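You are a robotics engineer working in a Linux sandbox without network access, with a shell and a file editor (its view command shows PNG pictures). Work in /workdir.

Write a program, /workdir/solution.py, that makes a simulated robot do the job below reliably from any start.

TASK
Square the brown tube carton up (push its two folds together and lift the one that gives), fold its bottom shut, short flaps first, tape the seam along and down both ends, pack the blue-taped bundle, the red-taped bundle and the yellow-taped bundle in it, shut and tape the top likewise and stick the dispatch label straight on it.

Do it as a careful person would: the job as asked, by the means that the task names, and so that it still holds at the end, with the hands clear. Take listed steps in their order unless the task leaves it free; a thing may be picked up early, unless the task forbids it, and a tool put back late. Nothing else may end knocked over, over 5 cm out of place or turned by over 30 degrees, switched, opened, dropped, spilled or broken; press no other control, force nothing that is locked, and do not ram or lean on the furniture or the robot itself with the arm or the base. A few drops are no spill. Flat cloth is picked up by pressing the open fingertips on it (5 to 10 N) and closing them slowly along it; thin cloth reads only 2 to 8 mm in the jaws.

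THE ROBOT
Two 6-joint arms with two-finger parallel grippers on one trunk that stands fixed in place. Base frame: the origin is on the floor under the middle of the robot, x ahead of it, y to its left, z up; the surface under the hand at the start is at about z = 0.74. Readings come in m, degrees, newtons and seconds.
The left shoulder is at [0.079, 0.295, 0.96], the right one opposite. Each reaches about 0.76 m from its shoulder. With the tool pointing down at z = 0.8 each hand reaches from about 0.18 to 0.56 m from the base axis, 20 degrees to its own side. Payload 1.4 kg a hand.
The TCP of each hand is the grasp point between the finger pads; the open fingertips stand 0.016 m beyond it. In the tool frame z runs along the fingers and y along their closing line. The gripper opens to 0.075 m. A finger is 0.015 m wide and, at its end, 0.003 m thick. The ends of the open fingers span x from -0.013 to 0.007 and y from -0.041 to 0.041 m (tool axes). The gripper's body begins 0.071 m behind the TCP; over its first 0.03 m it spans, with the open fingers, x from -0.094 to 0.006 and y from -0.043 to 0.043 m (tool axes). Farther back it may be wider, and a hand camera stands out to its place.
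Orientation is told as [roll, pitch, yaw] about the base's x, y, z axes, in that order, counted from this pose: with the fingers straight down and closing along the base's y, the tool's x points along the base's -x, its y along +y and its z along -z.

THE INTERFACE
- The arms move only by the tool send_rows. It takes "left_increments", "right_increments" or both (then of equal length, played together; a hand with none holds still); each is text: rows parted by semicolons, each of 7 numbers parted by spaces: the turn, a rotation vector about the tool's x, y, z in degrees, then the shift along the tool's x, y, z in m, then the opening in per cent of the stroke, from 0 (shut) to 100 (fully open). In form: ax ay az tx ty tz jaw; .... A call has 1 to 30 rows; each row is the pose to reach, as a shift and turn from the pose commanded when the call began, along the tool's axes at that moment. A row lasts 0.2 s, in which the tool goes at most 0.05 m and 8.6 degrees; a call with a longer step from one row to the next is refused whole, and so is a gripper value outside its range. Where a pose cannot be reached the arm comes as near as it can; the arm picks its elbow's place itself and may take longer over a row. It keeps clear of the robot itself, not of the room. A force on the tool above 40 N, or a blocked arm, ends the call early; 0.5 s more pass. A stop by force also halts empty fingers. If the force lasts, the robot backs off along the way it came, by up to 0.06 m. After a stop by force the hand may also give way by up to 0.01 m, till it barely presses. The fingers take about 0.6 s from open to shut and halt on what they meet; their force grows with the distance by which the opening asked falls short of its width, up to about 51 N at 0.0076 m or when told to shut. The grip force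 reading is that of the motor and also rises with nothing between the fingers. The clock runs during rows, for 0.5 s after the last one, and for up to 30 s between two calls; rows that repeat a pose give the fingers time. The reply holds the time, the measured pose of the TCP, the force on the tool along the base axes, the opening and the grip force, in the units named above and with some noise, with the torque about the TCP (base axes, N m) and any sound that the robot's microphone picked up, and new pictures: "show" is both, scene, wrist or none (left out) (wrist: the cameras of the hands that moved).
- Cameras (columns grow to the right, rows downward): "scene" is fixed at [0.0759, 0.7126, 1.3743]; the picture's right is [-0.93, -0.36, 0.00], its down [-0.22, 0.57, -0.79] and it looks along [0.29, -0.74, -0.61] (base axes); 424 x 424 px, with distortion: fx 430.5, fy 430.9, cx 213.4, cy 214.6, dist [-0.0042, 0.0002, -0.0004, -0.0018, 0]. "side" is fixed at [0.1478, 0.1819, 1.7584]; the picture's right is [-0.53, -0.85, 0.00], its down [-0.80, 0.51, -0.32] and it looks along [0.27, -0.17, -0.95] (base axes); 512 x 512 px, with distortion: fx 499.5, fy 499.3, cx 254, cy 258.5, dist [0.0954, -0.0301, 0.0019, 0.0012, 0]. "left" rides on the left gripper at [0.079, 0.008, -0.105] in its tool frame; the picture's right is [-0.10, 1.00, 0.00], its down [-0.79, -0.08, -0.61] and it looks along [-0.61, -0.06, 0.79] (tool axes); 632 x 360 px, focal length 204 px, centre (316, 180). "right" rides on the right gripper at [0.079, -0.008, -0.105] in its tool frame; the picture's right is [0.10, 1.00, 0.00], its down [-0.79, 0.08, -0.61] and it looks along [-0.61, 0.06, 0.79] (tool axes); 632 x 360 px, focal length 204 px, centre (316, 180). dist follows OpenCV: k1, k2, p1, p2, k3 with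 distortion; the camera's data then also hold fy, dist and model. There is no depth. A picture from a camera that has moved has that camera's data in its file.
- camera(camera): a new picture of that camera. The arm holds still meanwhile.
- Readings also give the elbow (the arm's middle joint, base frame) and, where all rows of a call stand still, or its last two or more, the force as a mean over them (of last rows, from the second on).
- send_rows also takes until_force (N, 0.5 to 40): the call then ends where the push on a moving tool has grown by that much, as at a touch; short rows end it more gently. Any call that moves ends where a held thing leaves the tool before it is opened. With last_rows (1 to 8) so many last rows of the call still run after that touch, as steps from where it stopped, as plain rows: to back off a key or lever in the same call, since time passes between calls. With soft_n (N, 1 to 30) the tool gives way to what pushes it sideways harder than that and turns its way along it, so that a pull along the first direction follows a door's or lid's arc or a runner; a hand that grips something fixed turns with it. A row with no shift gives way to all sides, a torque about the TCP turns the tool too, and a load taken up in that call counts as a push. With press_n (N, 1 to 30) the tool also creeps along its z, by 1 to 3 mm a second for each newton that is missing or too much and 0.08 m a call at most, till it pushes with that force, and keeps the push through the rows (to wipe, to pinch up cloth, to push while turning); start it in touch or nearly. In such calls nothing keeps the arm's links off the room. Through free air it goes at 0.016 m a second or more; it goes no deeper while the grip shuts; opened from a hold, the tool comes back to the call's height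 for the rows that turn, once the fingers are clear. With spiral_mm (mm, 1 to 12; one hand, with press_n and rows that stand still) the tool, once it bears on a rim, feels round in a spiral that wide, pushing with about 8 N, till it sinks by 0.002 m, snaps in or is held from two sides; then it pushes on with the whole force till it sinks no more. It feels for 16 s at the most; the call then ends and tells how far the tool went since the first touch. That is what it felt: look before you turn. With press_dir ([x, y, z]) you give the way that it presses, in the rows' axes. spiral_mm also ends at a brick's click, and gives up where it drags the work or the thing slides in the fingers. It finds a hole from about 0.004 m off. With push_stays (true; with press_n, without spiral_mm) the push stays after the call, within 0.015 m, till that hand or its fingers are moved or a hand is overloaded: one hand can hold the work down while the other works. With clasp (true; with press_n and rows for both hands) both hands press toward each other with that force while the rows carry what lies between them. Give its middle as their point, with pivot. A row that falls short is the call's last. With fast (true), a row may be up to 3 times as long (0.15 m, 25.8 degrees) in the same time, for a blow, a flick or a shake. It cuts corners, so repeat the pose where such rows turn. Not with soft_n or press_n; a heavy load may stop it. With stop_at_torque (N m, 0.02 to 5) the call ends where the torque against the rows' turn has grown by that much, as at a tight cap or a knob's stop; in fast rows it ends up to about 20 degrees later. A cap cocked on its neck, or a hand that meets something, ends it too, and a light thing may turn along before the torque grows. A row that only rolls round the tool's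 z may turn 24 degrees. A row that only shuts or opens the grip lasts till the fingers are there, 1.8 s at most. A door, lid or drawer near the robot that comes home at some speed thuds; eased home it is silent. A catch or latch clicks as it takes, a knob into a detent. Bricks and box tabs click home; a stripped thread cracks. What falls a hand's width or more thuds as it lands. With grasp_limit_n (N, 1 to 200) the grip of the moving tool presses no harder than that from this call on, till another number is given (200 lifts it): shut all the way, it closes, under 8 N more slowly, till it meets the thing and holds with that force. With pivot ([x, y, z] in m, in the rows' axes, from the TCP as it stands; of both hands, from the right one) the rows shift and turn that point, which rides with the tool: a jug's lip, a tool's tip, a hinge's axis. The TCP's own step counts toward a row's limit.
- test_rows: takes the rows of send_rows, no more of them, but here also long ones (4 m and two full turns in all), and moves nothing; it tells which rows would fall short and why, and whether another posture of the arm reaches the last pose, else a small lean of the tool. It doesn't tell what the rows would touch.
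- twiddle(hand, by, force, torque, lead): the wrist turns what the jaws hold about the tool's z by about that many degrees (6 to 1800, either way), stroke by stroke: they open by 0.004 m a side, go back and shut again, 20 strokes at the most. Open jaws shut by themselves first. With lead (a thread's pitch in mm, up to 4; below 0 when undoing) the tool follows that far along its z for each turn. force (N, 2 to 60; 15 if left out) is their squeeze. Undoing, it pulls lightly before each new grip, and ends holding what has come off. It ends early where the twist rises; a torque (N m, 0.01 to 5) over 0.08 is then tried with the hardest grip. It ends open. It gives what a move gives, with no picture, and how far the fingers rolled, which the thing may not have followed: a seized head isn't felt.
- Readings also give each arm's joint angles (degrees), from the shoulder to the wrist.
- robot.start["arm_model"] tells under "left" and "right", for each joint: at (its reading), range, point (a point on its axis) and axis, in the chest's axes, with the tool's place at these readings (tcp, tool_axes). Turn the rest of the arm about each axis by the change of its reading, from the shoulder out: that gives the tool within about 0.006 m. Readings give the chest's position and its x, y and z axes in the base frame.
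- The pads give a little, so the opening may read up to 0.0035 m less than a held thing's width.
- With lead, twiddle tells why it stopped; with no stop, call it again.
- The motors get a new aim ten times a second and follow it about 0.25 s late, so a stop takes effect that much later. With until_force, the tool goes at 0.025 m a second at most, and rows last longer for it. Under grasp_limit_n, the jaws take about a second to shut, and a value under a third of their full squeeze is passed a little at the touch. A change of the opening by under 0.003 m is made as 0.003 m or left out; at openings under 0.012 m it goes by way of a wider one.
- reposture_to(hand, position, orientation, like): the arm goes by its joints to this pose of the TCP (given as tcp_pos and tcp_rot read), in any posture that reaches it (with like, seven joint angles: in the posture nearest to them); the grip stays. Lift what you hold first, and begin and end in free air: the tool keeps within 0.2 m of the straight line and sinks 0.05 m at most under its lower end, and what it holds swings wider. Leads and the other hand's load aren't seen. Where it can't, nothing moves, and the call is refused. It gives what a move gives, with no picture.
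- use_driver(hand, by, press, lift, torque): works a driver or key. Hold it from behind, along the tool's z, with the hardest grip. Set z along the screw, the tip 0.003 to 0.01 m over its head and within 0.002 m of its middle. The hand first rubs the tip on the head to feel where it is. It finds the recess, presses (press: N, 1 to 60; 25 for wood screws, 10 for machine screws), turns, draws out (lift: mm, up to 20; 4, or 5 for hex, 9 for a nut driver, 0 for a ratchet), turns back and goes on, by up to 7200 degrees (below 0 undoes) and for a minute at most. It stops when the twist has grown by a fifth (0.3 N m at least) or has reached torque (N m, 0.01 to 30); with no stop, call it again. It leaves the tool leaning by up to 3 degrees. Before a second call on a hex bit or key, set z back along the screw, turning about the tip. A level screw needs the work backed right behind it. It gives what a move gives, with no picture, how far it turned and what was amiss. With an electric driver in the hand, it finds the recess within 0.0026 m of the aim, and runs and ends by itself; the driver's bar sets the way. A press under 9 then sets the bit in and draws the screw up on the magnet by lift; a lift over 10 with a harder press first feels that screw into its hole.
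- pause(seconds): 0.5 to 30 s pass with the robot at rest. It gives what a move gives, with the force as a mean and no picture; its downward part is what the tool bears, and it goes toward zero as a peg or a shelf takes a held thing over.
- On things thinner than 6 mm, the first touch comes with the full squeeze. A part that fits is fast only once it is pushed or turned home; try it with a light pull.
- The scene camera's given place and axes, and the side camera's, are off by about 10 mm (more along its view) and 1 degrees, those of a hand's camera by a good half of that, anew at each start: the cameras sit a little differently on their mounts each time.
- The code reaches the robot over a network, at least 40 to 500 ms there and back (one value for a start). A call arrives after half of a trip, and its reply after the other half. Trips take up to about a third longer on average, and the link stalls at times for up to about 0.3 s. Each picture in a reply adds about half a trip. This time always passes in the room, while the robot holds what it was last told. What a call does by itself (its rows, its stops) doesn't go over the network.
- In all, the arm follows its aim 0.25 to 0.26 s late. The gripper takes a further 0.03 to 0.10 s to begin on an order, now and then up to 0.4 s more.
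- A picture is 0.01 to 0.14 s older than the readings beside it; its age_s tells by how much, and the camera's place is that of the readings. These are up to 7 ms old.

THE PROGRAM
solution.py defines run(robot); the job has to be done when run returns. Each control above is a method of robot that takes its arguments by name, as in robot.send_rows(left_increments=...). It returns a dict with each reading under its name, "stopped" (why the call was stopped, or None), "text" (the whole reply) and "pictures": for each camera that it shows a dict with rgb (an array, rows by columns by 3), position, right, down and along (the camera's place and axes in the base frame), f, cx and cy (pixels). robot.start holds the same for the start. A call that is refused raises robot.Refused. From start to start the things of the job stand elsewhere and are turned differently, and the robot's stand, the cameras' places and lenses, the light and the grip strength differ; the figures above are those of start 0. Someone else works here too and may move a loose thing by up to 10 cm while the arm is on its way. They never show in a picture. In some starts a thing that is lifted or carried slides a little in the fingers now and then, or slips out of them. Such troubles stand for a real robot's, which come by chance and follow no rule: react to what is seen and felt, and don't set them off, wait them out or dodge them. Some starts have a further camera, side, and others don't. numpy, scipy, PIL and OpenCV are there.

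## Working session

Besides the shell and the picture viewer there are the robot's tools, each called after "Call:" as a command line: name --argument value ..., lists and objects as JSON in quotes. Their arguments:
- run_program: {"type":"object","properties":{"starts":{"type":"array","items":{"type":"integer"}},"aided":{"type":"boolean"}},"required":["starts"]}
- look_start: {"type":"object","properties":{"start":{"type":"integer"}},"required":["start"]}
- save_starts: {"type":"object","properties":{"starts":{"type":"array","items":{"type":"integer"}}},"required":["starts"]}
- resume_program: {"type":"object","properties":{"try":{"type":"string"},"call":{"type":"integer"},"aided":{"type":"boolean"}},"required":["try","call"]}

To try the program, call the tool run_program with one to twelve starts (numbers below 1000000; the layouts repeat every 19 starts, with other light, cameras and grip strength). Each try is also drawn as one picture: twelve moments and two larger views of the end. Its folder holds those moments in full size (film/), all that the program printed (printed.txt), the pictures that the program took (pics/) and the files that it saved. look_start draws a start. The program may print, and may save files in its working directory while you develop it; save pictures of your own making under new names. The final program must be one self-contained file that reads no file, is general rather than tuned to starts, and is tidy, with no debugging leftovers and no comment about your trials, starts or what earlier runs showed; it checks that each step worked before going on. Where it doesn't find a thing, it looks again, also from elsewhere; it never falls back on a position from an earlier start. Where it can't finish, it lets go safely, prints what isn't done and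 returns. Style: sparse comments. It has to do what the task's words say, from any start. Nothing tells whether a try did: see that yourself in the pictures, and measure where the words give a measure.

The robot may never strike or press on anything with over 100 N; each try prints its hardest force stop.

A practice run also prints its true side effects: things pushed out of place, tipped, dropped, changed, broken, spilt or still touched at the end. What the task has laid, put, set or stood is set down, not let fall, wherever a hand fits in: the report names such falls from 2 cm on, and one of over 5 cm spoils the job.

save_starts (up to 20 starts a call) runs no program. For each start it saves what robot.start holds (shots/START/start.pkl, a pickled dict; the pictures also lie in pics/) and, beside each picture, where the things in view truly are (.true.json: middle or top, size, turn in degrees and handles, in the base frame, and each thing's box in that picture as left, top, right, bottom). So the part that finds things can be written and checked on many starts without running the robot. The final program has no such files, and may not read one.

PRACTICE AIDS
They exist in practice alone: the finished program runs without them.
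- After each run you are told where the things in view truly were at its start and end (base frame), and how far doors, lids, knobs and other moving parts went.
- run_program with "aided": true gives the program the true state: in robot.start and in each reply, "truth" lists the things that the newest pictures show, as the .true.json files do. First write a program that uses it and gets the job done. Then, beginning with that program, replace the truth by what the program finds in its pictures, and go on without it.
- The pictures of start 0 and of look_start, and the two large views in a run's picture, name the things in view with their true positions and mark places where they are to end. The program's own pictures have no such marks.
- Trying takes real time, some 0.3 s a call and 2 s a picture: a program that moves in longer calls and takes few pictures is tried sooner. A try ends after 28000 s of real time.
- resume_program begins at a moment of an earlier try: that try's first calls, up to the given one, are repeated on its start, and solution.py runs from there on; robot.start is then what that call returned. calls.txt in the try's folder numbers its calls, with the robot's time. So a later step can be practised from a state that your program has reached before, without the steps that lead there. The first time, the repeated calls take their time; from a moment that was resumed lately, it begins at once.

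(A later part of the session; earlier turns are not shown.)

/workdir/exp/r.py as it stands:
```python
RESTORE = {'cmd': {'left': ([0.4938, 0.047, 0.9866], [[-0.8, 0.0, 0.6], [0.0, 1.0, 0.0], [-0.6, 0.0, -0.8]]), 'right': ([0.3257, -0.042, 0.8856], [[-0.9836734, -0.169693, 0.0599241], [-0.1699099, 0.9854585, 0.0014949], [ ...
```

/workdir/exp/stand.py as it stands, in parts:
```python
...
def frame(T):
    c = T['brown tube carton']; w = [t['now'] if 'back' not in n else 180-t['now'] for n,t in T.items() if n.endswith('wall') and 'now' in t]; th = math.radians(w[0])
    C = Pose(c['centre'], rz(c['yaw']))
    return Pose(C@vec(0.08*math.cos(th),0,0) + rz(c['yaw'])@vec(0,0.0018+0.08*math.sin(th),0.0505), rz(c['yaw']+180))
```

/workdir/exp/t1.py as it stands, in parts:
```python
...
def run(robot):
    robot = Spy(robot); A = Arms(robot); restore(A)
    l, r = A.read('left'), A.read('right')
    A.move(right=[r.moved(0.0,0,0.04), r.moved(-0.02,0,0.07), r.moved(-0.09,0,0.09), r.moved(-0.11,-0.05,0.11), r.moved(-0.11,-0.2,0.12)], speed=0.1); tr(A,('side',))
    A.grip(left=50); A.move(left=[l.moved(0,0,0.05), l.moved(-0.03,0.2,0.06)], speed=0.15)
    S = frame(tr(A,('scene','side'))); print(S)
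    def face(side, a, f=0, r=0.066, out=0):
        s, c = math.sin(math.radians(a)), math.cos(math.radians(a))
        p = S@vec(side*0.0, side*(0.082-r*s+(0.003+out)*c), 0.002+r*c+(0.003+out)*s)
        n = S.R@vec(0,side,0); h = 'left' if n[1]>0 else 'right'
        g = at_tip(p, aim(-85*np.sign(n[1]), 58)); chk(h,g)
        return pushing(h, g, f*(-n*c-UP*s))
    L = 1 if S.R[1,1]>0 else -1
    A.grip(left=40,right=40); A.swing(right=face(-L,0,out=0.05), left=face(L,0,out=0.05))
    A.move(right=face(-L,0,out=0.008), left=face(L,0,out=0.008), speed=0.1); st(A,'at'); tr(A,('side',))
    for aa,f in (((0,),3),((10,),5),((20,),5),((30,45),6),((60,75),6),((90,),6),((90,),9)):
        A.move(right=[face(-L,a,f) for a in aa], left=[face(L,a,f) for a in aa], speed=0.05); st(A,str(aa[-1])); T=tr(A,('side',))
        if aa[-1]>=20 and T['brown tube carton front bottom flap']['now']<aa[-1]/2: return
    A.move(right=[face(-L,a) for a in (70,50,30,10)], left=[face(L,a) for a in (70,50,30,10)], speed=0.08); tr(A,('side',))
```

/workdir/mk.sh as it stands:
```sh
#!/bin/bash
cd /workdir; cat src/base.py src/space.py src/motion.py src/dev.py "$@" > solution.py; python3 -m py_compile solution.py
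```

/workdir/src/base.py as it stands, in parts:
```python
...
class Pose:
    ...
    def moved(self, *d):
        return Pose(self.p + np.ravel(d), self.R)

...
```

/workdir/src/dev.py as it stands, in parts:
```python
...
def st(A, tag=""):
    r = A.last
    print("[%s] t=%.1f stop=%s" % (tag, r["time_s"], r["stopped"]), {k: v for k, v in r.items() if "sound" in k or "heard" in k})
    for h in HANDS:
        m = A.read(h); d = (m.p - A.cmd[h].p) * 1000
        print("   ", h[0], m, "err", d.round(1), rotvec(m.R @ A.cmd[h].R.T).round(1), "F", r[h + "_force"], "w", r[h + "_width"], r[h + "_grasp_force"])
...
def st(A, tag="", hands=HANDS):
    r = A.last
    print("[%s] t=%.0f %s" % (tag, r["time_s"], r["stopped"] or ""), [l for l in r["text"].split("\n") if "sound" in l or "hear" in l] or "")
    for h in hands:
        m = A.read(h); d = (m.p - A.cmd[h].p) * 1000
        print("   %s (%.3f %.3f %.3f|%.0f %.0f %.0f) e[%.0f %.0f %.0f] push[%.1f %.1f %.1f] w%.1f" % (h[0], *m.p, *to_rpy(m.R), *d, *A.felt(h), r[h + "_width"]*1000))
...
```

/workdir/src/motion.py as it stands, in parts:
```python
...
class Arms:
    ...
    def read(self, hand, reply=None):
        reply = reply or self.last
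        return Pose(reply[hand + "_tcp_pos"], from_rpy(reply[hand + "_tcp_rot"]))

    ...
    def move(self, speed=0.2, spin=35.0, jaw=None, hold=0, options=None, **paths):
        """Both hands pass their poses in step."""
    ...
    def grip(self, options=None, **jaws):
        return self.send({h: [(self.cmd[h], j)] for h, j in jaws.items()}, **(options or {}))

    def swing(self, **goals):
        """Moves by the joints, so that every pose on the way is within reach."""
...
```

Call:
resume_program --try "052_start5" --call 186 --aided true

```text
start 5: the program ran to its end; ended at 292 s after 16 calls; force stops 0; side effects: tube carton back bottom is still touched; picture: runs/054_start5/film.png
truly, at the start (base frame, m): brown tube carton middle [0.46, -0.09, 0.742], turned -90.0 degrees; blue-taped bundle middle [0.435, 0.068, 0.758], turned 86.0 degrees; brown tube carton inside top [0.415, -0.09, 0.823], turned -90.0 degrees; red-taped bundle middle [0.426, 0.141, 0.758], turned -94.0 degrees; yellow-taped bundle middle [0.574, 0.281, 0.758], turned -51.0 degrees; dispatch label middle [0.685, -0.3, 0.815], turned -90.0 degrees; brown tube carton front bottom flap middle [0.369, -0.09, 0.742], turned to 0.0 degrees (shut 90.0, open 0.0); brown tube carton left bottom flap middle [0.373, -0.05, 0.748], turned to 0.0 degrees (shut 90.0, open 0.0); brown tube carton back bottom flap middle [0.369, -0.25, 0.751], turned to 0.0 degrees (shut 90.0, open 0.0); brown tube carton left wall middle [0.46, -0.05, 0.748], turned to 2.0 degrees (shut 90.0, open 0.0); brown tube carton back wall middle [0.46, -0.25, 0.751], turned to 178.0 degrees (shut 90.0, open 0.0); brown tube carton front top flap middle [0.551, -0.09, 0.742], turned to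 0.0 degrees (shut 90.0, open 0.0); brown tube carton left top flap middle [0.547, -0.05, 0.748], turned to 0.0 degrees (shut 90.0, open 0.0); brown tube carton back top flap middle [0.551, -0.25, 0.751], turned to 0.0 degrees (shut 90.0, open 0.0); leaflet middle [0.0, 0.799, 0.873], turned 0.0 degrees
truly, at the end (base frame, m): brown tube carton middle [0.328, -0.064, 0.871], turned -149.0 degrees; blue-taped bundle middle [0.37, 0.31, 0.758], turned 90.0 degrees; brown tube carton inside top [0.37, -0.134, 0.916], turned -149.0 degrees; red-taped bundle middle [0.368, 0.38, 0.758], turned -90.0 degrees; yellow-taped bundle middle [0.58, 0.308, 0.758], turned -66.0 degrees; dispatch label middle [0.685, -0.3, 0.815], turned -90.0 degrees; brown tube carton front bottom flap middle [0.328, -0.065, 0.963], turned to 0.7 degrees (shut 90.0, open 0.0); brown tube carton left bottom flap middle [0.439, -0.091, 0.936], turned to 64.5 degrees (shut 90.0, open 0.0); brown tube carton back bottom flap middle [0.407, -0.208, 0.963], turned to -0.1 degrees (shut 90.0, open 0.0); brown tube carton right bottom flap middle [0.298, -0.179, 0.914], turned to 95.3 degrees (shut 90.0, open 0.0); brown tube carton back wall middle [0.407, -0.208, 0.871], turned to 92.4 degrees (shut 90.0, open 0.0); brown tube carton left wall middle [0.472, -0.073, 0.871], turned to 87.6 degrees (shut 90.0, open 0.0); brown tube carton right wall middle [0.263, -0.199, 0.871], turned to 87.6 degrees (shut 90.0, open 0.0); brown tube carton front top flap middle [0.328, -0.065, 0.78], turned to 0.4 degrees (shut 90.0, open 0.0); brown tube carton left top flap middle [0.472, -0.073, 0.784], turned to 0.1 degrees (shut 90.0, open 0.0); brown tube carton back top flap middle [0.406, -0.207, 0.78],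 turned to 0.9 degrees (shut 90.0, open 0.0)
truly, parts that move: brown tube carton front bottom flap turns from 90 (shut) to 0 (open) degrees: 0 at the start, 0 to 0.7 on the way, 0.7 at the end; brown tube carton left bottom flap turns from 90 (shut) to 0 (open) degrees: 0 at the start, 0 to 69.6 on the way, 64.5 at the end; brown tube carton back bottom flap turns from 90 (shut) to 0 (open) degrees: 0 at the start, -1.5 to 0 on the way, -0.1 at the end; brown tube carton left wall turns from 90 (shut) to 0 (open) degrees: 2 at the start, 2 to 89.9 on the way, 87.6 at the end; brown tube carton back wall turns from 90 (shut) to 0 (open) degrees: 178 at the start, 90.1 to 178 on the way, 92.4 at the end; brown tube carton front top flap turns from 90 (shut) to 0 (open) degrees: 0 at the start, 0 to 0.4 on the way, 0.4 at the end; brown tube carton left top flap turns from 90 (shut) to 0 (open) degrees: 0 at the start, 0 to 0.1 on the way, 0.1 at the end; brown tube carton back top flap turns from 90 (shut) to 0 (open) degrees: 0 at the start, 0 to 1 on the way, 0.9 at the end
   <1 send_rows> right hand out of reach, approached as far as the arm can: row 1 (row 1: the arm would meet the other arm; short by 0.013 m and 0.0 degrees)
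   T  ([0.423, 0.045, 0.871], -180.0, 90) [0.424, -0.037, 0.916] kb=-1 kt=1 kw=92 fb=1 ft=0 lb=70 lw=88 rb=159 rt=0 rw=88
   T  ([0.382, 0.046, 0.871], 178.0, 90) None kb=-1 kt=1 kw=92 fb=1 ft=0 lb=70 lt=0 lw=88 rb=129 rt=0 rw=88
(0.3758 -0.0356 0.9215 | 180.0 -0.0 178.0)
[at] t=287  
   l (0.378 0.073 0.998|1 -58 -86) e[0 1 2] push[0.4 -1.4 -0.8] w29.7
   r (0.367 -0.145 0.999|2 -58 83) e[-4 -2 3] push[2.4 3.5 -3.5] w30.0
   T  ([0.329, -0.073, 0.871], -147.0, 90) [0.374, -0.142, 0.916] kb=-2 kt=1 kw=92 fb=1 ft=0 lb=64 lw=88 rb=95 rt=0 rw=88
[0] t=289  
   l (0.374 0.057 1.002|1 -59 -87) e[-0 2 0] push[-0.1 -0.6 0.4] w29.7
   r (0.366 -0.130 1.002|2 -60 85) e[-4 -4 1] push[2.2 3.7 -2.6] w30.0
   T  ([0.329, -0.073, 0.871], -147.0, 90) [0.374, -0.142, 0.916] kb=-2 kt=1 kw=92 fb=1 ft=0 lb=64 lw=88 rb=95 rt=0 rw=88
[10] t=290  
   l (0.371 0.042 1.000|0 -60 -88) e[0 2 -0] push[0.3 -1.1 -0.4] w29.7
   r (0.364 -0.115 1.003|2 -61 86) e[-4 -4 2] push[1.9 3.8 -2.8] w30.0
   T  ([0.329, -0.071, 0.871], -147.0, 90) [0.373, -0.14, 0.916] kb=-0 kt=1 kw=92 fb=1 ft=0 lb=64 lt=0 lw=88 rb=95 rw=88
[20] t=292  
   l (0.370 0.033 0.995|-0 -59 -87) e[1 2 2] push[0.3 -1.3 -0.9] w29.7
   r (0.364 -0.105 0.999|3 -60 85) e[-4 -3 5] push[2.3 4.2 -3.3] w30.0
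   T  ([0.328, -0.064, 0.871], -149.0, 90) [0.37, -0.134, 0.916] kb=-0 kt=1 kw=92 fb=1 ft=0 lb=64 lt=0 lw=88 rb=95 rw=88
```

```bash
cd /workdir; cat >> src/dev.py <<'E'
_mv = Arms.move
def _strict(self, soft=False, **kw):
    ok = _mv(self, **kw)
    if not ok and not soft: st(self, "FAILED"); raise RuntimeError("move failed")
    return ok
Arms.move = _strict
E
python3 - <<'E'
s=open('exp/t1.py').read()
a=s.index("    l, r = A.read"); b=s.index("    S = frame(")
s=s[:a]+"""    l, r = A.read('left'), A.read('right')
    A.grip(left=50); A.move(left=[l.moved(0,0,0.05), l.moved(-0.03,0.2,0.06)], speed=0.15)
    A.move(right=[r.moved(0.01,0,0.04), r.moved(0.0,0,0.07), r.moved(-0.12,0,0.09), r.moved(-0.13,-0.05,0.12), r.moved(-0.13,-0.22,0.12)], speed=0.1)
"""+s[b:]
s=s.replace("A.swing(right=face(-L,0,out=0.05), left=face(L,0,out=0.05))","A.swing(right=face(-L,0,out=0.12), left=face(L,0,out=0.1))")
open('exp/t1.py','w').write(s)
E
./mk.sh exp/r.py exp/stand.py exp/t1.py
```

```text
(no output)
```

Call:
resume_program --try "052_start5" --call 186 --aided true

```text
start 5: the program ran to its end; ended at 297 s after 15 calls; force stops 0; side effects: tube carton back bottom is still touched; tube carton front bottom is still touched; picture: runs/055_start5/film.png
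truly, at the start (base frame, m): brown tube carton middle [0.46, -0.09, 0.742], turned -90.0 degrees; blue-taped bundle middle [0.435, 0.068, 0.758], turned 86.0 degrees; brown tube carton inside top [0.415, -0.09, 0.823], turned -90.0 degrees; red-taped bundle middle [0.426, 0.141, 0.758], turned -94.0 degrees; yellow-taped bundle middle [0.574, 0.281, 0.758], turned -51.0 degrees; dispatch label middle [0.685, -0.3, 0.815], turned -90.0 degrees; brown tube carton front bottom flap middle [0.369, -0.09, 0.742], turned to 0.0 degrees (shut 90.0, open 0.0); brown tube carton left bottom flap middle [0.373, -0.05, 0.748], turned to 0.0 degrees (shut 90.0, open 0.0); brown tube carton back bottom flap middle [0.369, -0.25, 0.751], turned to 0.0 degrees (shut 90.0, open 0.0); brown tube carton left wall middle [0.46, -0.05, 0.748], turned to 2.0 degrees (shut 90.0, open 0.0); brown tube carton back wall middle [0.46, -0.25, 0.751], turned to 178.0 degrees (shut 90.0, open 0.0); brown tube carton front top flap middle [0.551, -0.09, 0.742], turned to 0.0 degrees (shut 90.0, open 0.0); brown tube carton left top flap middle [0.547, -0.05, 0.748], turned to 0.0 degrees (shut 90.0, open 0.0); brown tube carton back top flap middle [0.551, -0.25, 0.751], turned to 0.0 degrees (shut 90.0, open 0.0); leaflet middle [0.0, 0.799, 0.873], turned 0.0 degrees
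truly, at the end (base frame, m): brown tube carton middle [0.363, 0.045, 0.871], turned 178.0 degrees; blue-taped bundle middle [0.37, 0.31, 0.758], turned 90.0 degrees; red-taped bundle middle [0.368, 0.38, 0.758], turned -90.0 degrees; yellow-taped bundle middle [0.58, 0.308, 0.758], turned -66.0 degrees; dispatch label middle [0.685, -0.3, 0.815], turned -90.0 degrees; brown tube carton front bottom flap middle [0.362, 0.042, 0.963], turned to 3.9 degrees (shut 90.0, open 0.0); brown tube carton back bottom flap middle [0.357, -0.115, 0.963], turned to 4.9 degrees (shut 90.0, open 0.0); brown tube carton back wall middle [0.357, -0.119, 0.871], turned to 90.4 degrees (shut 90.0, open 0.0); brown tube carton left bottom flap middle [0.448, -0.039, 0.941], turned to 55.8 degrees (shut 90.0, open 0.0); brown tube carton right bottom flap middle [0.278, -0.035, 0.914], turned to 95.5 degrees (shut 90.0, open 0.0); brown tube carton left wall middle [0.481, -0.041, 0.871], turned to 89.6 degrees (shut 90.0, open 0.0); brown tube carton right wall middle [0.238, -0.033, 0.871], turned to 89.6 degrees (shut 90.0, open 0.0); brown tube carton front top flap middle [0.363, 0.045, 0.78], turned to 0.4 degrees (shut 90.0, open 0.0); brown tube carton back top flap middle [0.357, -0.118, 0.78], turned to 0.9 degrees (shut 90.0, open 0.0); brown tube carton left top flap middle [0.481, -0.041, 0.784], turned to 0.1 degrees (shut 90.0, open 0.0); brown tube carton right top flap middle [0.238, -0.033, 0.784], turned to 0.0 degrees (shut 90.0, open 0.0)
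truly, parts that move: brown tube carton front bottom flap turns from 90 (shut) to 0 (open) degrees: 0 at the start, 0 to 4 on the way, 3.9 at the end; brown tube carton left bottom flap turns from 90 (shut) to 0 (open) degrees: 0 at the start, 0 to 69.6 on the way, 55.8 at the end; brown tube carton back bottom flap turns from 90 (shut) to 0 (open) degrees: 0 at the start, -1.2 to 4.9 on the way, 4.9 at the end; brown tube carton left wall turns from 90 (shut) to 0 (open) degrees: 2 at the start, 2 to 89.7 on the way, 89.6 at the end; brown tube carton back wall turns from 90 (shut) to 0 (open) degrees: 178 at the start, 90.3 to 178 on the way, 90.4 at the end; brown tube carton front top flap turns from 90 (shut) to 0 (open) degrees: 0 at the start, 0 to 0.4 on the way, 0.4 at the end; brown tube carton left top flap turns from 90 (shut) to 0 (open) degrees: 0 at the start, 0 to 0.1 on the way, 0.1 at the end; brown tube carton back top flap turns from 90 (shut) to 0 (open) degrees: 0 at the start, 0 to 0.9 on the way, 0.9 at the end
   T  ([0.37, 0.046, 0.871], 178.0, 90) None kb=-1 kt=1 kw=92 fb=0 ft=0 lb=56 lw=88 rb=100 rt=0 rw=88
(0.3637 -0.0356 0.9215 | 180.0 -0.0 178.0)
[at] t=292  
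   l (0.365 0.074 0.998|0 -58 -85) e[-1 2 1] push[0.7 -1.7 -1.1] w29.7
   r (0.357 -0.144 0.999|2 -59 83) e[-2 -1 2] push[1.9 2.9 -3.1] w30.0
   T  ([0.37, 0.046, 0.871], 178.0, 90) None kb=-1 kt=1 kw=92 fb=0 ft=0 lb=56 lt=0 lw=88 rb=100 rt=0 rw=88
[0] t=294  
   l (0.363 0.061 1.001|0 -59 -86) e[0 6 -1] push[0.7 -3.2 -0.9] w29.7
   r (0.356 -0.133 1.001|2 -60 84) e[-2 -6 -1] push[2.1 5.0 -3.3] w30.0
   T  ([0.365, 0.044, 0.872], 179.0, 90) None kb=3 kt=1 kw=91 fb=2 ft=0 lb=56 lt=0 lw=89 rb=96 rt=0 rw=89
[10] t=295  
   l (0.365 0.061 0.992|-1 -56 -84) e[6 20 -9] push[0.7 -8.6 -1.8] w29.4
   r (0.356 -0.130 0.995|3 -58 82) e[0 -18 -6] push[2.5 9.5 -4.4] w30.0
   T  ([0.363, 0.045, 0.871], 178.0, 90) None kb=5 kt=1 kw=90 fb=4 ft=0 lb=56 lt=0 lw=90 rb=96 rt=0 rw=90
[20] t=297  
   l (0.366 0.061 0.979|-2 -54 -81) e[8 30 -15] push[1.3 -12.0 -3.3] w29.4
   r (0.359 -0.130 0.984|3 -54 80) e[3 -27 -10] push[2.5 12.4 -4.7] w30.0
   T  ([0.363, 0.045, 0.871], 178.0, 90) None kb=5 kt=1 kw=90 fb=4 ft=0 lb=56 lt=0 lw=90 rb=96 rt=0 rw=90
```

```bash
cd /workdir && ls exp src runs | head -120
```

```text
exp:
e1.py
e2.py
e3.py
e4.py
e5.py
e6.py
e7.py
e8.py
e9.py
f1.py
f2.py
f3.py
f4.py
g1.py
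g2.py
g3.py
r.py
sq.py
stand.py
t1.py
t2.py
up.py
up2.py
up3.py
up4.py
up5.py

runs:
002_start11
003_start8
004_start17
005_start17
006_start17
007_start17
008_start17
009_start17
010_start17
011_start17
012_start17
013_start17
014_start9
015_start9
016_start9
017_start5
018_start5
019_start5
020_start5
021_start5
022_start5
023_start5
024_start5
025_start5
026_start5
027_start5
028_start5
029_start5
030_start1
031_start4
032_start4
033_start4
034_start4
035_start4
036_start5
037_start5
038_start5
039_start5
040_start5
041_start5
042_start5
043_start5
044_start5
045_start5
046_start5
047_start5
048_start5
049_start5
050_start5
051_start5
052_start5
053_start5
054_start5
055_start5

src:
base.py
dev.py
motion.py
space.py
```

```bash
cd /workdir && cat src/base.py src/space.py src/motion.py src/dev.py
```

```text
import math

import cv2
import numpy as np
from scipy.optimize import least_squares
from scipy.spatial.transform import Rotation

UP = np.array([0.0, 0.0, 1.0])
DOWN_POSE = np.diag([-1.0, 1.0, -1.0])
HANDS = ("left", "right")


def vec(*a):
    return np.array(a, float)


def unit(v):
    v = np.asarray(v, float)
    return v / (np.linalg.norm(v) + 1e-12)


def turn(axis, deg):
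    return Rotation.from_rotvec(unit(axis) * math.radians(deg)).as_matrix()


def rx(deg):
    return turn((1, 0, 0), deg)


def ry(deg):
    return turn((0, 1, 0), deg)


def rz(deg):
    return turn((0, 0, 1), deg)


def rotvec(R):
    return np.degrees(Rotation.from_matrix(R).as_rotvec())


def from_rotvec(v):
    return Rotation.from_rotvec(np.radians(v)).as_matrix()


def wrap(deg, period=360.0):
    return (deg + period / 2) % period - period / 2


def heading(v):
    return math.degrees(math.atan2(v[1], v[0]))


class Pose:
    def __init__(self, p=(0, 0, 0), R=None):
        self.p = np.array(p, float)
        self.R = np.eye(3) if R is None else np.array(R, float)

    def __matmul__(self, o):
        if isinstance(o, Pose):
            return Pose(self.p + (self.R @ o.p[..., None])[..., 0], self.R @ o.R)
        return np.asarray(o, float) @ self.R.T + self.p

    def __getitem__(self, i):
        return Pose(self.p[i], self.R[i])

    def inv(self):
        return Pose(-self.R.T @ self.p, self.R.T)

    def moved(self, *d):
        return Pose(self.p + np.ravel(d), self.R)

    def turned(self, R, about):
        return Pose(about + R @ (self.p - about), R @ self.R)

    def blend(self, o, t):
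        return Pose(self.p + t * (o.p - self.p), self.R @ from_rotvec(t * rotvec(self.R.T @ o.R)))

    def gap(self, o):
        return np.linalg.norm(o.p - self.p), np.linalg.norm(rotvec(self.R.T @ o.R))

    def __repr__(self):
        return "(%.4f %.4f %.4f | %.1f %.1f %.1f)" % (*self.p, *to_rpy(self.R))


def from_rpy(rpy):
    return Rotation.from_euler("xyz", rpy, degrees=True).as_matrix() @ DOWN_POSE


def to_rpy(R):
    M = R @ DOWN_POSE
    return [math.degrees(math.atan2(M[2, 1], M[2, 2])), math.degrees(-math.asin(np.clip(M[2, 0], -1, 1))),
            math.degrees(math.atan2(M[1, 0], M[0, 0]))]


def tool_axes(fingers, camera_side):
    """Orientation with the fingers along one direction and the hand camera toward another."""
    z = unit(fingers)
    x = unit(camera_side - z * np.dot(camera_side, z))
    return np.column_stack([x, np.cross(z, x), z])


def aim(yaw, lean=0.0, roll=0.0):
    """Fingers down, leaning outward along the heading yaw, then rolled about themselves."""
    return rz(yaw) @ ry(-lean) @ DOWN_POSE @ rz(roll)


# ---------------------------------------------------------------- kinematics

ROOT = {"left": vec(0.06, 0.3, 0.96), "right": vec(0.06, -0.3, 0.96)}
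UPPER, FORE, FORE_BEND = 0.264, math.hypot(0.245, 0.06), math.degrees(math.atan2(0.06, 0.245))
WRIST_LINK, WRIST_TO_TCP = 0.074, vec(0.044, 0.0, 0.1663)
LEVEL_POSE = np.array([[0, 0, 1.0], [0, 1, 0], [-1, 0, 0]])
LOW, HIGH = vec(-148, -88, 2, -88, -88, -118), vec(148, 118, 175, 88, 88, 118)


def joints_of(hand, reading):
    q = reading[hand + "_joint angles"]
    s = -1 if hand == "left" else 1
    return vec(s * q[0], q[1], q[3], q[4], -s * (q[5] - 90), s * q[6])


def joint_readings(hand, q):
    s = -1 if hand == "left" else 1
    return [s * q[0], q[1], 0.0, q[2], q[3], 90 - s * q[4], s * q[5]]


def chain(hand, q):
    """Points and axes of the six joints, and the tool's pose."""
    R1 = rz(q[0])
    shoulder = ROOT[hand] + R1 @ vec(0.02, 0, 0)
    elbow = shoulder + R1 @ ry(q[1]) @ vec(0, 0, UPPER)
    R3 = R1 @ ry(q[1] + q[2] - 90)
    knuckle = elbow + R3 @ vec(0.245, 0, 0.06)
    R4 = R3 @ ry(q[3])
    wrist = knuckle + R4 @ vec(WRIST_LINK, 0, 0)
    R6 = R4 @ rz(q[4]) @ rx(q[5]) @ LEVEL_POSE
    points = np.array([ROOT[hand], shoulder, elbow, knuckle, wrist, wrist])
    axes = np.array([UP, R1[:, 1], R1[:, 1], R1[:, 1], R4[:, 2], R6[:, 2]])
    return points, axes, Pose(wrist + R6 @ WRIST_TO_TCP, R6)


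def solve(hand, pose):
    """Joint angles for one or many poses, and their least distance from a limit in degrees (below 0: out of reach)."""
    wx, wy, wz = np.moveaxis(pose.p - pose.R @ WRIST_TO_TCP - ROOT[hand], -1, 0)
    q1 = np.arctan2(wy, wx)
    c, s = np.cos(q1), np.sin(q1)
    across = [c * pose.R[..., 1, k] - s * pose.R[..., 0, k] for k in range(3)]
    pitch = np.arctan2(-pose.R[..., 2, 2], c * pose.R[..., 0, 2] + s * pose.R[..., 1, 2])
    r = np.hypot(wx, wy) - 0.02 - WRIST_LINK * np.cos(pitch)
    z = wz + WRIST_LINK * np.sin(pitch)
    d = np.hypot(r, z)
    bend = np.arccos(np.clip((d * d - UPPER ** 2 - FORE ** 2) / (2 * UPPER * FORE), -1, 1))
    q2 = np.arctan2(r, z) - np.arctan2(FORE * np.sin(bend), UPPER + FORE * np.cos(bend))
    q3 = bend + math.radians(FORE_BEND)
    q = wrap(np.degrees(np.stack([q1, q2, q3, pitch - q2 - q3 + math.pi / 2, np.arcsin(np.clip(across[2], -1, 1)),
                                  np.arctan2(across[0], across[1])], -1)))
    return q, np.minimum(np.minimum(q - LOW, HIGH - q).min(-1), (UPPER + FORE - 0.004 - d) * 500)


TIP = vec(-0.002, 0.0, 0.016)


def at_tip(point, R):
    return Pose(np.asarray(point, float) - R @ TIP, R)


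STIFFNESS = np.radians([80, 80, 80, 11, 10, 10])
LAG = vec(0.2, 0.42, 0.1, 0.15, 0.17, 0.18)
JITTER = vec(0.25, 0.45, 0.3, 0.3, 0.3, 0.3)


def levers(hand, q, point):
    """Joint torques for a unit force along each base axis at a point of the tool."""
    points, axes, pose = chain(hand, q)
    return np.cross(axes, pose @ point - points)


def pushing(hand, pose, force, point=TIP):
    """The command under which the soft arm stands at this pose while it pushes with this force."""
    q = solve(hand, pose)[0]
    return chain(hand, q + levers(hand, q, point) @ np.asarray(force, float) / STIFFNESS)[2]


# ---------------------------------------------------------------- room to move

TABLE = 0.74
HAND_BALLS = np.array([
    (-0.003, 0, 0.008, 0.008), (-0.010, 0, -0.008, 0.013), (-0.022, 0, -0.026, 0.016), (-0.045, 0, -0.046, 0.018),
    (-0.012, 0, -0.050, 0.020), (-0.075, 0.024, -0.088, 0.022), (-0.075, -0.024, -0.088, 0.022),
    (-0.012, 0.024, -0.088, 0.022), (-0.012, -0.024, -0.088, 0.022), (-0.044, 0, -0.125, 0.038),
    (0.035, 0, -0.112, 0.015), (0.082, 0, -0.109, 0.027)])
FINGER_BALLS = 5


class Box:
    def __init__(self, pose, half):
        self.pose, self.half = pose, np.array(half, float)

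    def distance(self, points):
        d = np.abs((points - self.pose.p) @ self.pose.R) - self.half
        return np.linalg.norm(np.maximum(d, 0), axis=-1) + np.minimum(d.max(-1), 0)


BEAM = Box(Pose((0.06, 0, 0.805)), (0.12, 0.41, 0.03))
MAST = Box(Pose((-0.047, 0, 1.3)), (0.035, 0.035, 0.5))


FLOOR = Box(Pose((0.5, 0, TABLE - 0.5)), (1, 1, 0.5))
RADII = np.append(HAND_BALLS[:, 3], [0.042, 0.045, 0.045, 0.045, 0.045, 0.045])


def balls(hand, pose):
    """Centres of the balls that fill the hand and the arm from the elbow on."""
    q = np.radians(solve(hand, pose)[0])
    ray = lambda slope: np.stack([np.cos(q[..., 0]) * np.cos(slope), np.sin(q[..., 0]) * np.cos(slope), -np.sin(slope)], -1)
    elbow = ROOT[hand] + 0.02 * ray(0 * q[..., 0]) + UPPER * ray(q[..., 1] - math.pi / 2)
    wrist = pose.p - pose.R @ WRIST_TO_TCP
    knuckle = wrist - WRIST_LINK * ray(q[..., 1] + q[..., 2] + q[..., 3] - math.pi / 2)
    arm = np.stack([wrist, knuckle] + [elbow + t * (knuckle - elbow) for t in (0, 0.25, 0.5, 0.75)], -2)
    return np.concatenate([pose.p[..., None, :] + HAND_BALLS[:, :3] @ np.swapaxes(pose.R, -1, -2), arm], -2)


def ease(hand, pose, boxes=(), touching=(), other=None):
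    """The lesser of the joints' margin in degrees and the clearance in mm; the fingers may touch some boxes."""
    score, centres = solve(hand, pose)[1], balls(hand, pose)
    for first, group in ((0, (BEAM, MAST, *boxes)), (FINGER_BALLS, (FLOOR, *touching))):
        for box in group:
            score = np.minimum(score, 1000 * (box.distance(centres[..., first:, :]) - RADII[first:]).min(-1))
    if other is not None:
        gaps = np.linalg.norm(centres[..., None, :] - other, axis=-1) - RADII[:, None] - RADII
        score = np.minimum(score, 1000 * gaps.min((-1, -2)))
    return score


def aims(yaws, leans, rolls):
    """Many orientations at once, and their yaw, lean and roll."""
    grid = np.array(np.meshgrid(yaws, leans, rolls, indexing="ij"), float).reshape(3, -1).T
    spin = lambda axis, deg: Rotation.from_euler(axis, deg[:, None], degrees=True).as_matrix()
    return spin("z", grid[:, 0]) @ spin("y", -grid[:, 1]) @ DOWN_POSE @ spin("z", grid[:, 2]), grid


# ---------------------------------------------------------------- motion

class Arms:
    def __init__(self, robot):
        self.robot = robot
        self.last = robot.start
        self.cmd = {h: self.read(h) for h in HANDS}
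        self.jaw = {h: min(100.0, robot.start[h + "_width"] / 0.00075) for h in HANDS}

    def read(self, hand, reply=None):
        reply = reply or self.last
        return Pose(reply[hand + "_tcp_pos"], from_rpy(reply[hand + "_tcp_rot"]))

    def force(self, hand):
        return np.array(self.last[hand + "_force"])

    def width(self, hand):
        return self.last[hand + "_width"]

    def send(self, rows, **options):
        """rows: for each hand a list of (pose, jaw)."""
        count = max(len(r) for r in rows.values())
        for first in range(0, count, 30):
            text, ends = {}, {}
            for hand, todo in rows.items():
                part = [todo[min(i, len(todo) - 1)] for i in range(first, min(first + 30, count))]
                back = self.cmd[hand].inv()
                steps = [(back @ pose, jaw) for pose, jaw in part]
                text[hand + "_increments"] = ";".join(
                    "%.3f %.3f %.3f %.5f %.5f %.5f %.1f" % (*rotvec(s.R), *s.p, jaw) for s, jaw in steps)
                ends[hand] = part[-1]
            self.last = self.robot.send_rows(**text, **options)
            for hand, (pose, jaw) in ends.items():
                self.cmd[hand], self.jaw[hand] = pose, jaw
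            if self.last["stopped"] or "out of reach" in self.last["text"]:
                for hand in rows:
                    self.cmd[hand] = self.read(hand)
                return False
        return True

    def move(self, speed=0.2, spin=35.0, jaw=None, hold=0, options=None, **paths):
        """Both hands pass their poses in step."""
        paths = {h: p if isinstance(p, list) else [p] for h, p in paths.items()}
        rows = {h: [] for h in paths}
        here = {h: self.cmd[h] for h in paths}
        jaws = {h: (jaw or {}).get(h, self.jaw[h]) for h in paths}
        for k in range(max(len(p) for p in paths.values())):
            goal = {h: p[min(k, len(p) - 1)] for h, p in paths.items()}
            gaps = np.array([here[h].gap(goal[h]) for h in paths]).max(0)
            n = max(1, math.ceil(max(gaps[0] / (0.2 * speed), gaps[1] / (0.2 * spin)) - 1e-6))
            for h in paths:
                rows[h] += [(here[h].blend(goal[h], (i + 1) / n), jaws[h]) for i in range(n)]
            here = goal
        for h in paths:
            rows[h] += rows[h][-1:] * hold
        return self.send(rows, **(options or {}))

    def grip(self, options=None, **jaws):
        return self.send({h: [(self.cmd[h], j)] for h, j in jaws.items()}, **(options or {}))

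    def swing(self, **goals):
        """Moves by the joints, so that every pose on the way is within reach."""
        ends = {h: (solve(h, self.cmd[h])[0], solve(h, g)[0]) for h, g in goals.items()}
        n = 1
        for h, (a, b) in ends.items():
            way = [chain(h, a + (b - a) * t)[2] for t in np.linspace(0, 1, 21)]
            gaps = np.array([u.gap(v) for u, v in zip(way, way[1:])]).max(0) * 20
            n = max(n, math.ceil(max(gaps[0] / 0.045, gaps[1] / 7.8)))
        return self.move(speed=0.245, spin=42, **{
            h: [chain(h, a + (b - a) * (i + 1) / n)[2] for i in range(n)] for h, (a, b) in ends.items()})

    def look(self, camera):
        reply = self.robot.camera(camera=camera)
        return reply["pictures"][camera]

    def felt(self, hand, point=TIP):
        """The force with which that point of the tool pushes, from how far the joints give."""
        q = solve(hand, self.read(hand))[0]
        give = (solve(hand, self.cmd[hand])[0] - q) / JITTER
        return np.linalg.lstsq(levers(hand, q, point) / (STIFFNESS * JITTER)[:, None], give, rcond=None)[0]

    def exact(self, hand, pose, tolerance=0.001, tries=3, speed=0.05):
        """Brings the tool to a pose in free air, making up for the joints' friction."""
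        goal = solve(hand, pose)[0]
        for _ in range(tries):
            todo = goal - solve(hand, self.read(hand))[0]
            self.move(speed=speed, **{hand: chain(hand, goal + LAG * np.tanh(todo / 0.15))[2]})
            if (np.abs(self.read(hand).p - pose.p) < tolerance).all():
                return True
        return False


import pickle
np.set_printoptions(precision=4, suppress=True, linewidth=200)
def truth(reply):
    t = reply.get("truth") or []
    if isinstance(t, dict): t = t.get("things", t)
    return {x["name"]: x for x in t}
def st(A, tag=""):
    r = A.last
    print("[%s] t=%.1f stop=%s" % (tag, r["time_s"], r["stopped"]), {k: v for k, v in r.items() if "sound" in k or "heard" in k})
    for h in HANDS:
        m = A.read(h); d = (m.p - A.cmd[h].p) * 1000
        print("   ", h[0], m, "err", d.round(1), rotvec(m.R @ A.cmd[h].R.T).round(1), "F", r[h + "_force"], "w", r[h + "_width"], r[h + "_grasp_force"])
def tr(A, cams=("scene", "side"), tag=""):
    T = {}
    for c in cams:
        T.update(truth(A.robot.camera(camera=c)))
    c = T.get("brown tube carton")
    print("   TRUTH", tag, c and (c["centre"], c["yaw"], c["tilt"]), T.get("brown tube carton inside", {}).get("top"),
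          {n[18:].replace(" flap", ""): t["now"] for n, t in T.items() if "now" in t})
    for n, t in T.items():
        if not any(k in n for k in ("carton", "leaflet", "bundle", "feeder", "label", "gun")): print("      ", t)
    return T
def chk(h, *poses):
    for g in poses:
        q, m = solve(h, g)
        if m < 1: print("UNREACHABLE", h, g, q.round(0), round(m, 1))
def tr(A, cams=("scene", "side"), tag=""):
    T = {}
    for c in cams:
        T.update(truth(A.robot.camera(camera=c)))
    c = T.get("brown tube carton")
    ab = lambda n: "".join(w[0] for w in n[18:].replace(" flap", "").replace("back", "kack").split())
    print("   T", tag, c and (c["centre"], c["yaw"], c["tilt"]), T.get("brown tube carton inside", {}).get("top"),
          " ".join("%s=%.0f" % (ab(n), t["now"]) for n, t in sorted(T.items()) if "now" in t))
    for n, t in T.items():
        if not any(k in n for k in ("carton", "leaflet", "bundle", "feeder", "label", "gun")): print("      ", t)
    return T
def st(A, tag="", hands=HANDS):
    r = A.last
    print("[%s] t=%.0f %s" % (tag, r["time_s"], r["stopped"] or ""), [l for l in r["text"].split("\n") if "sound" in l or "hear" in l] or "")
    for h in hands:
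        m = A.read(h); d = (m.p - A.cmd[h].p) * 1000
        print("   %s (%.3f %.3f %.3f|%.0f %.0f %.0f) e[%.0f %.0f %.0f] push[%.1f %.1f %.1f] w%.1f" % (h[0], *m.p, *to_rpy(m.R), *d, *A.felt(h), r[h + "_width"]*1000))
STD = ("time_s", "left_", "right_", "chest ", "left joints allow", "right joints allow")
class Spy:
    def __init__(self, robot):
        self.r = robot; self.start = robot.start; self.Refused = robot.Refused; self.n = 0
    def __getattr__(self, name):
        f = getattr(self.r, name)
        def g(**kw):
            r = f(**kw); self.n += 1
            extra = [l for l in r["text"].split("\n") if l and not l.startswith(STD) and l != "taken"]
            if extra: print("   <%d %s> %s" % (self.n, name, " | ".join(extra)[:400]))
            return r
        return g
def fing(p, R, side, w):
    """pose that puts the tip of the finger on tool-y side 'side' (+1/-1) at p, with opening w"""
    return Pose(vec(*p) - R@(TIP+vec(0,side*w/2,0)), R)
def servo(A, h, goal, n=2, speed=0.05):
    for i in range(n):
        e = goal.p - A.read(h).p
        if np.abs(e).max() < 0.0008: break
        A.move(**{h: A.cmd[h].moved(e)}, speed=speed)
LOG = []
_send = Arms.send
def _logged(self, rows, **o):
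    ok = _send(self, rows, **o)
    LOG.append(dict({k: v for k, v in self.last.items() if k not in ("pictures",)}, cmd={h: (self.cmd[h].p, self.cmd[h].R) for h in HANDS}, ok=ok, jaw=dict(self.jaw)))
    pickle.dump(LOG, open("log.pkl", "wb"))
    return ok
Arms.send = _logged
STD = STD + ("stops so far",)
def restore(A):
    r = RESTORE
    for h in HANDS: A.cmd[h] = Pose(*r["cmd"][h]); A.jaw[h] = r["jaw"][h]
def gun(A, cams=("right",)):
    for c in cams:
        for n,t in truth(A.robot.camera(camera=c)).items():
            if 'gun' in n or 'tape ' in n or n.endswith('tape'): print('   G', {k:v for k,v in t.items() if k not in ('box',)})
def gunpose(p, head, h, nose=(0.145,-0.046,0)):
    z = -rz(head)[:,0]; s = rz(head+90)[:,0]
    x = -(s*math.cos(math.radians(h)) + UP*math.sin(math.radians(h)))
    R = np.column_stack([x, np.cross(z,x), z])
    return Pose(vec(*p) - R@vec(*nose), R)
def loaded(hand, pose, H, force=(0,0,0), mass=4.9, com=(0.0,0,0), nose=(0.145,-0.046,0)):
    q = solve(hand, pose)[0]
    t = levers(hand, q, H@vec(*com)) @ (UP*mass) + levers(hand, q, H@vec(*nose)) @ vec(*force)
    return chain(hand, q + t/STIFFNESS)[2]
_mv = Arms.move
def _strict(self, soft=False, **kw):
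    ok = _mv(self, **kw)
    if not ok and not soft: st(self, "FAILED"); raise RuntimeError("move failed")
    return ok
Arms.move = _strict
```

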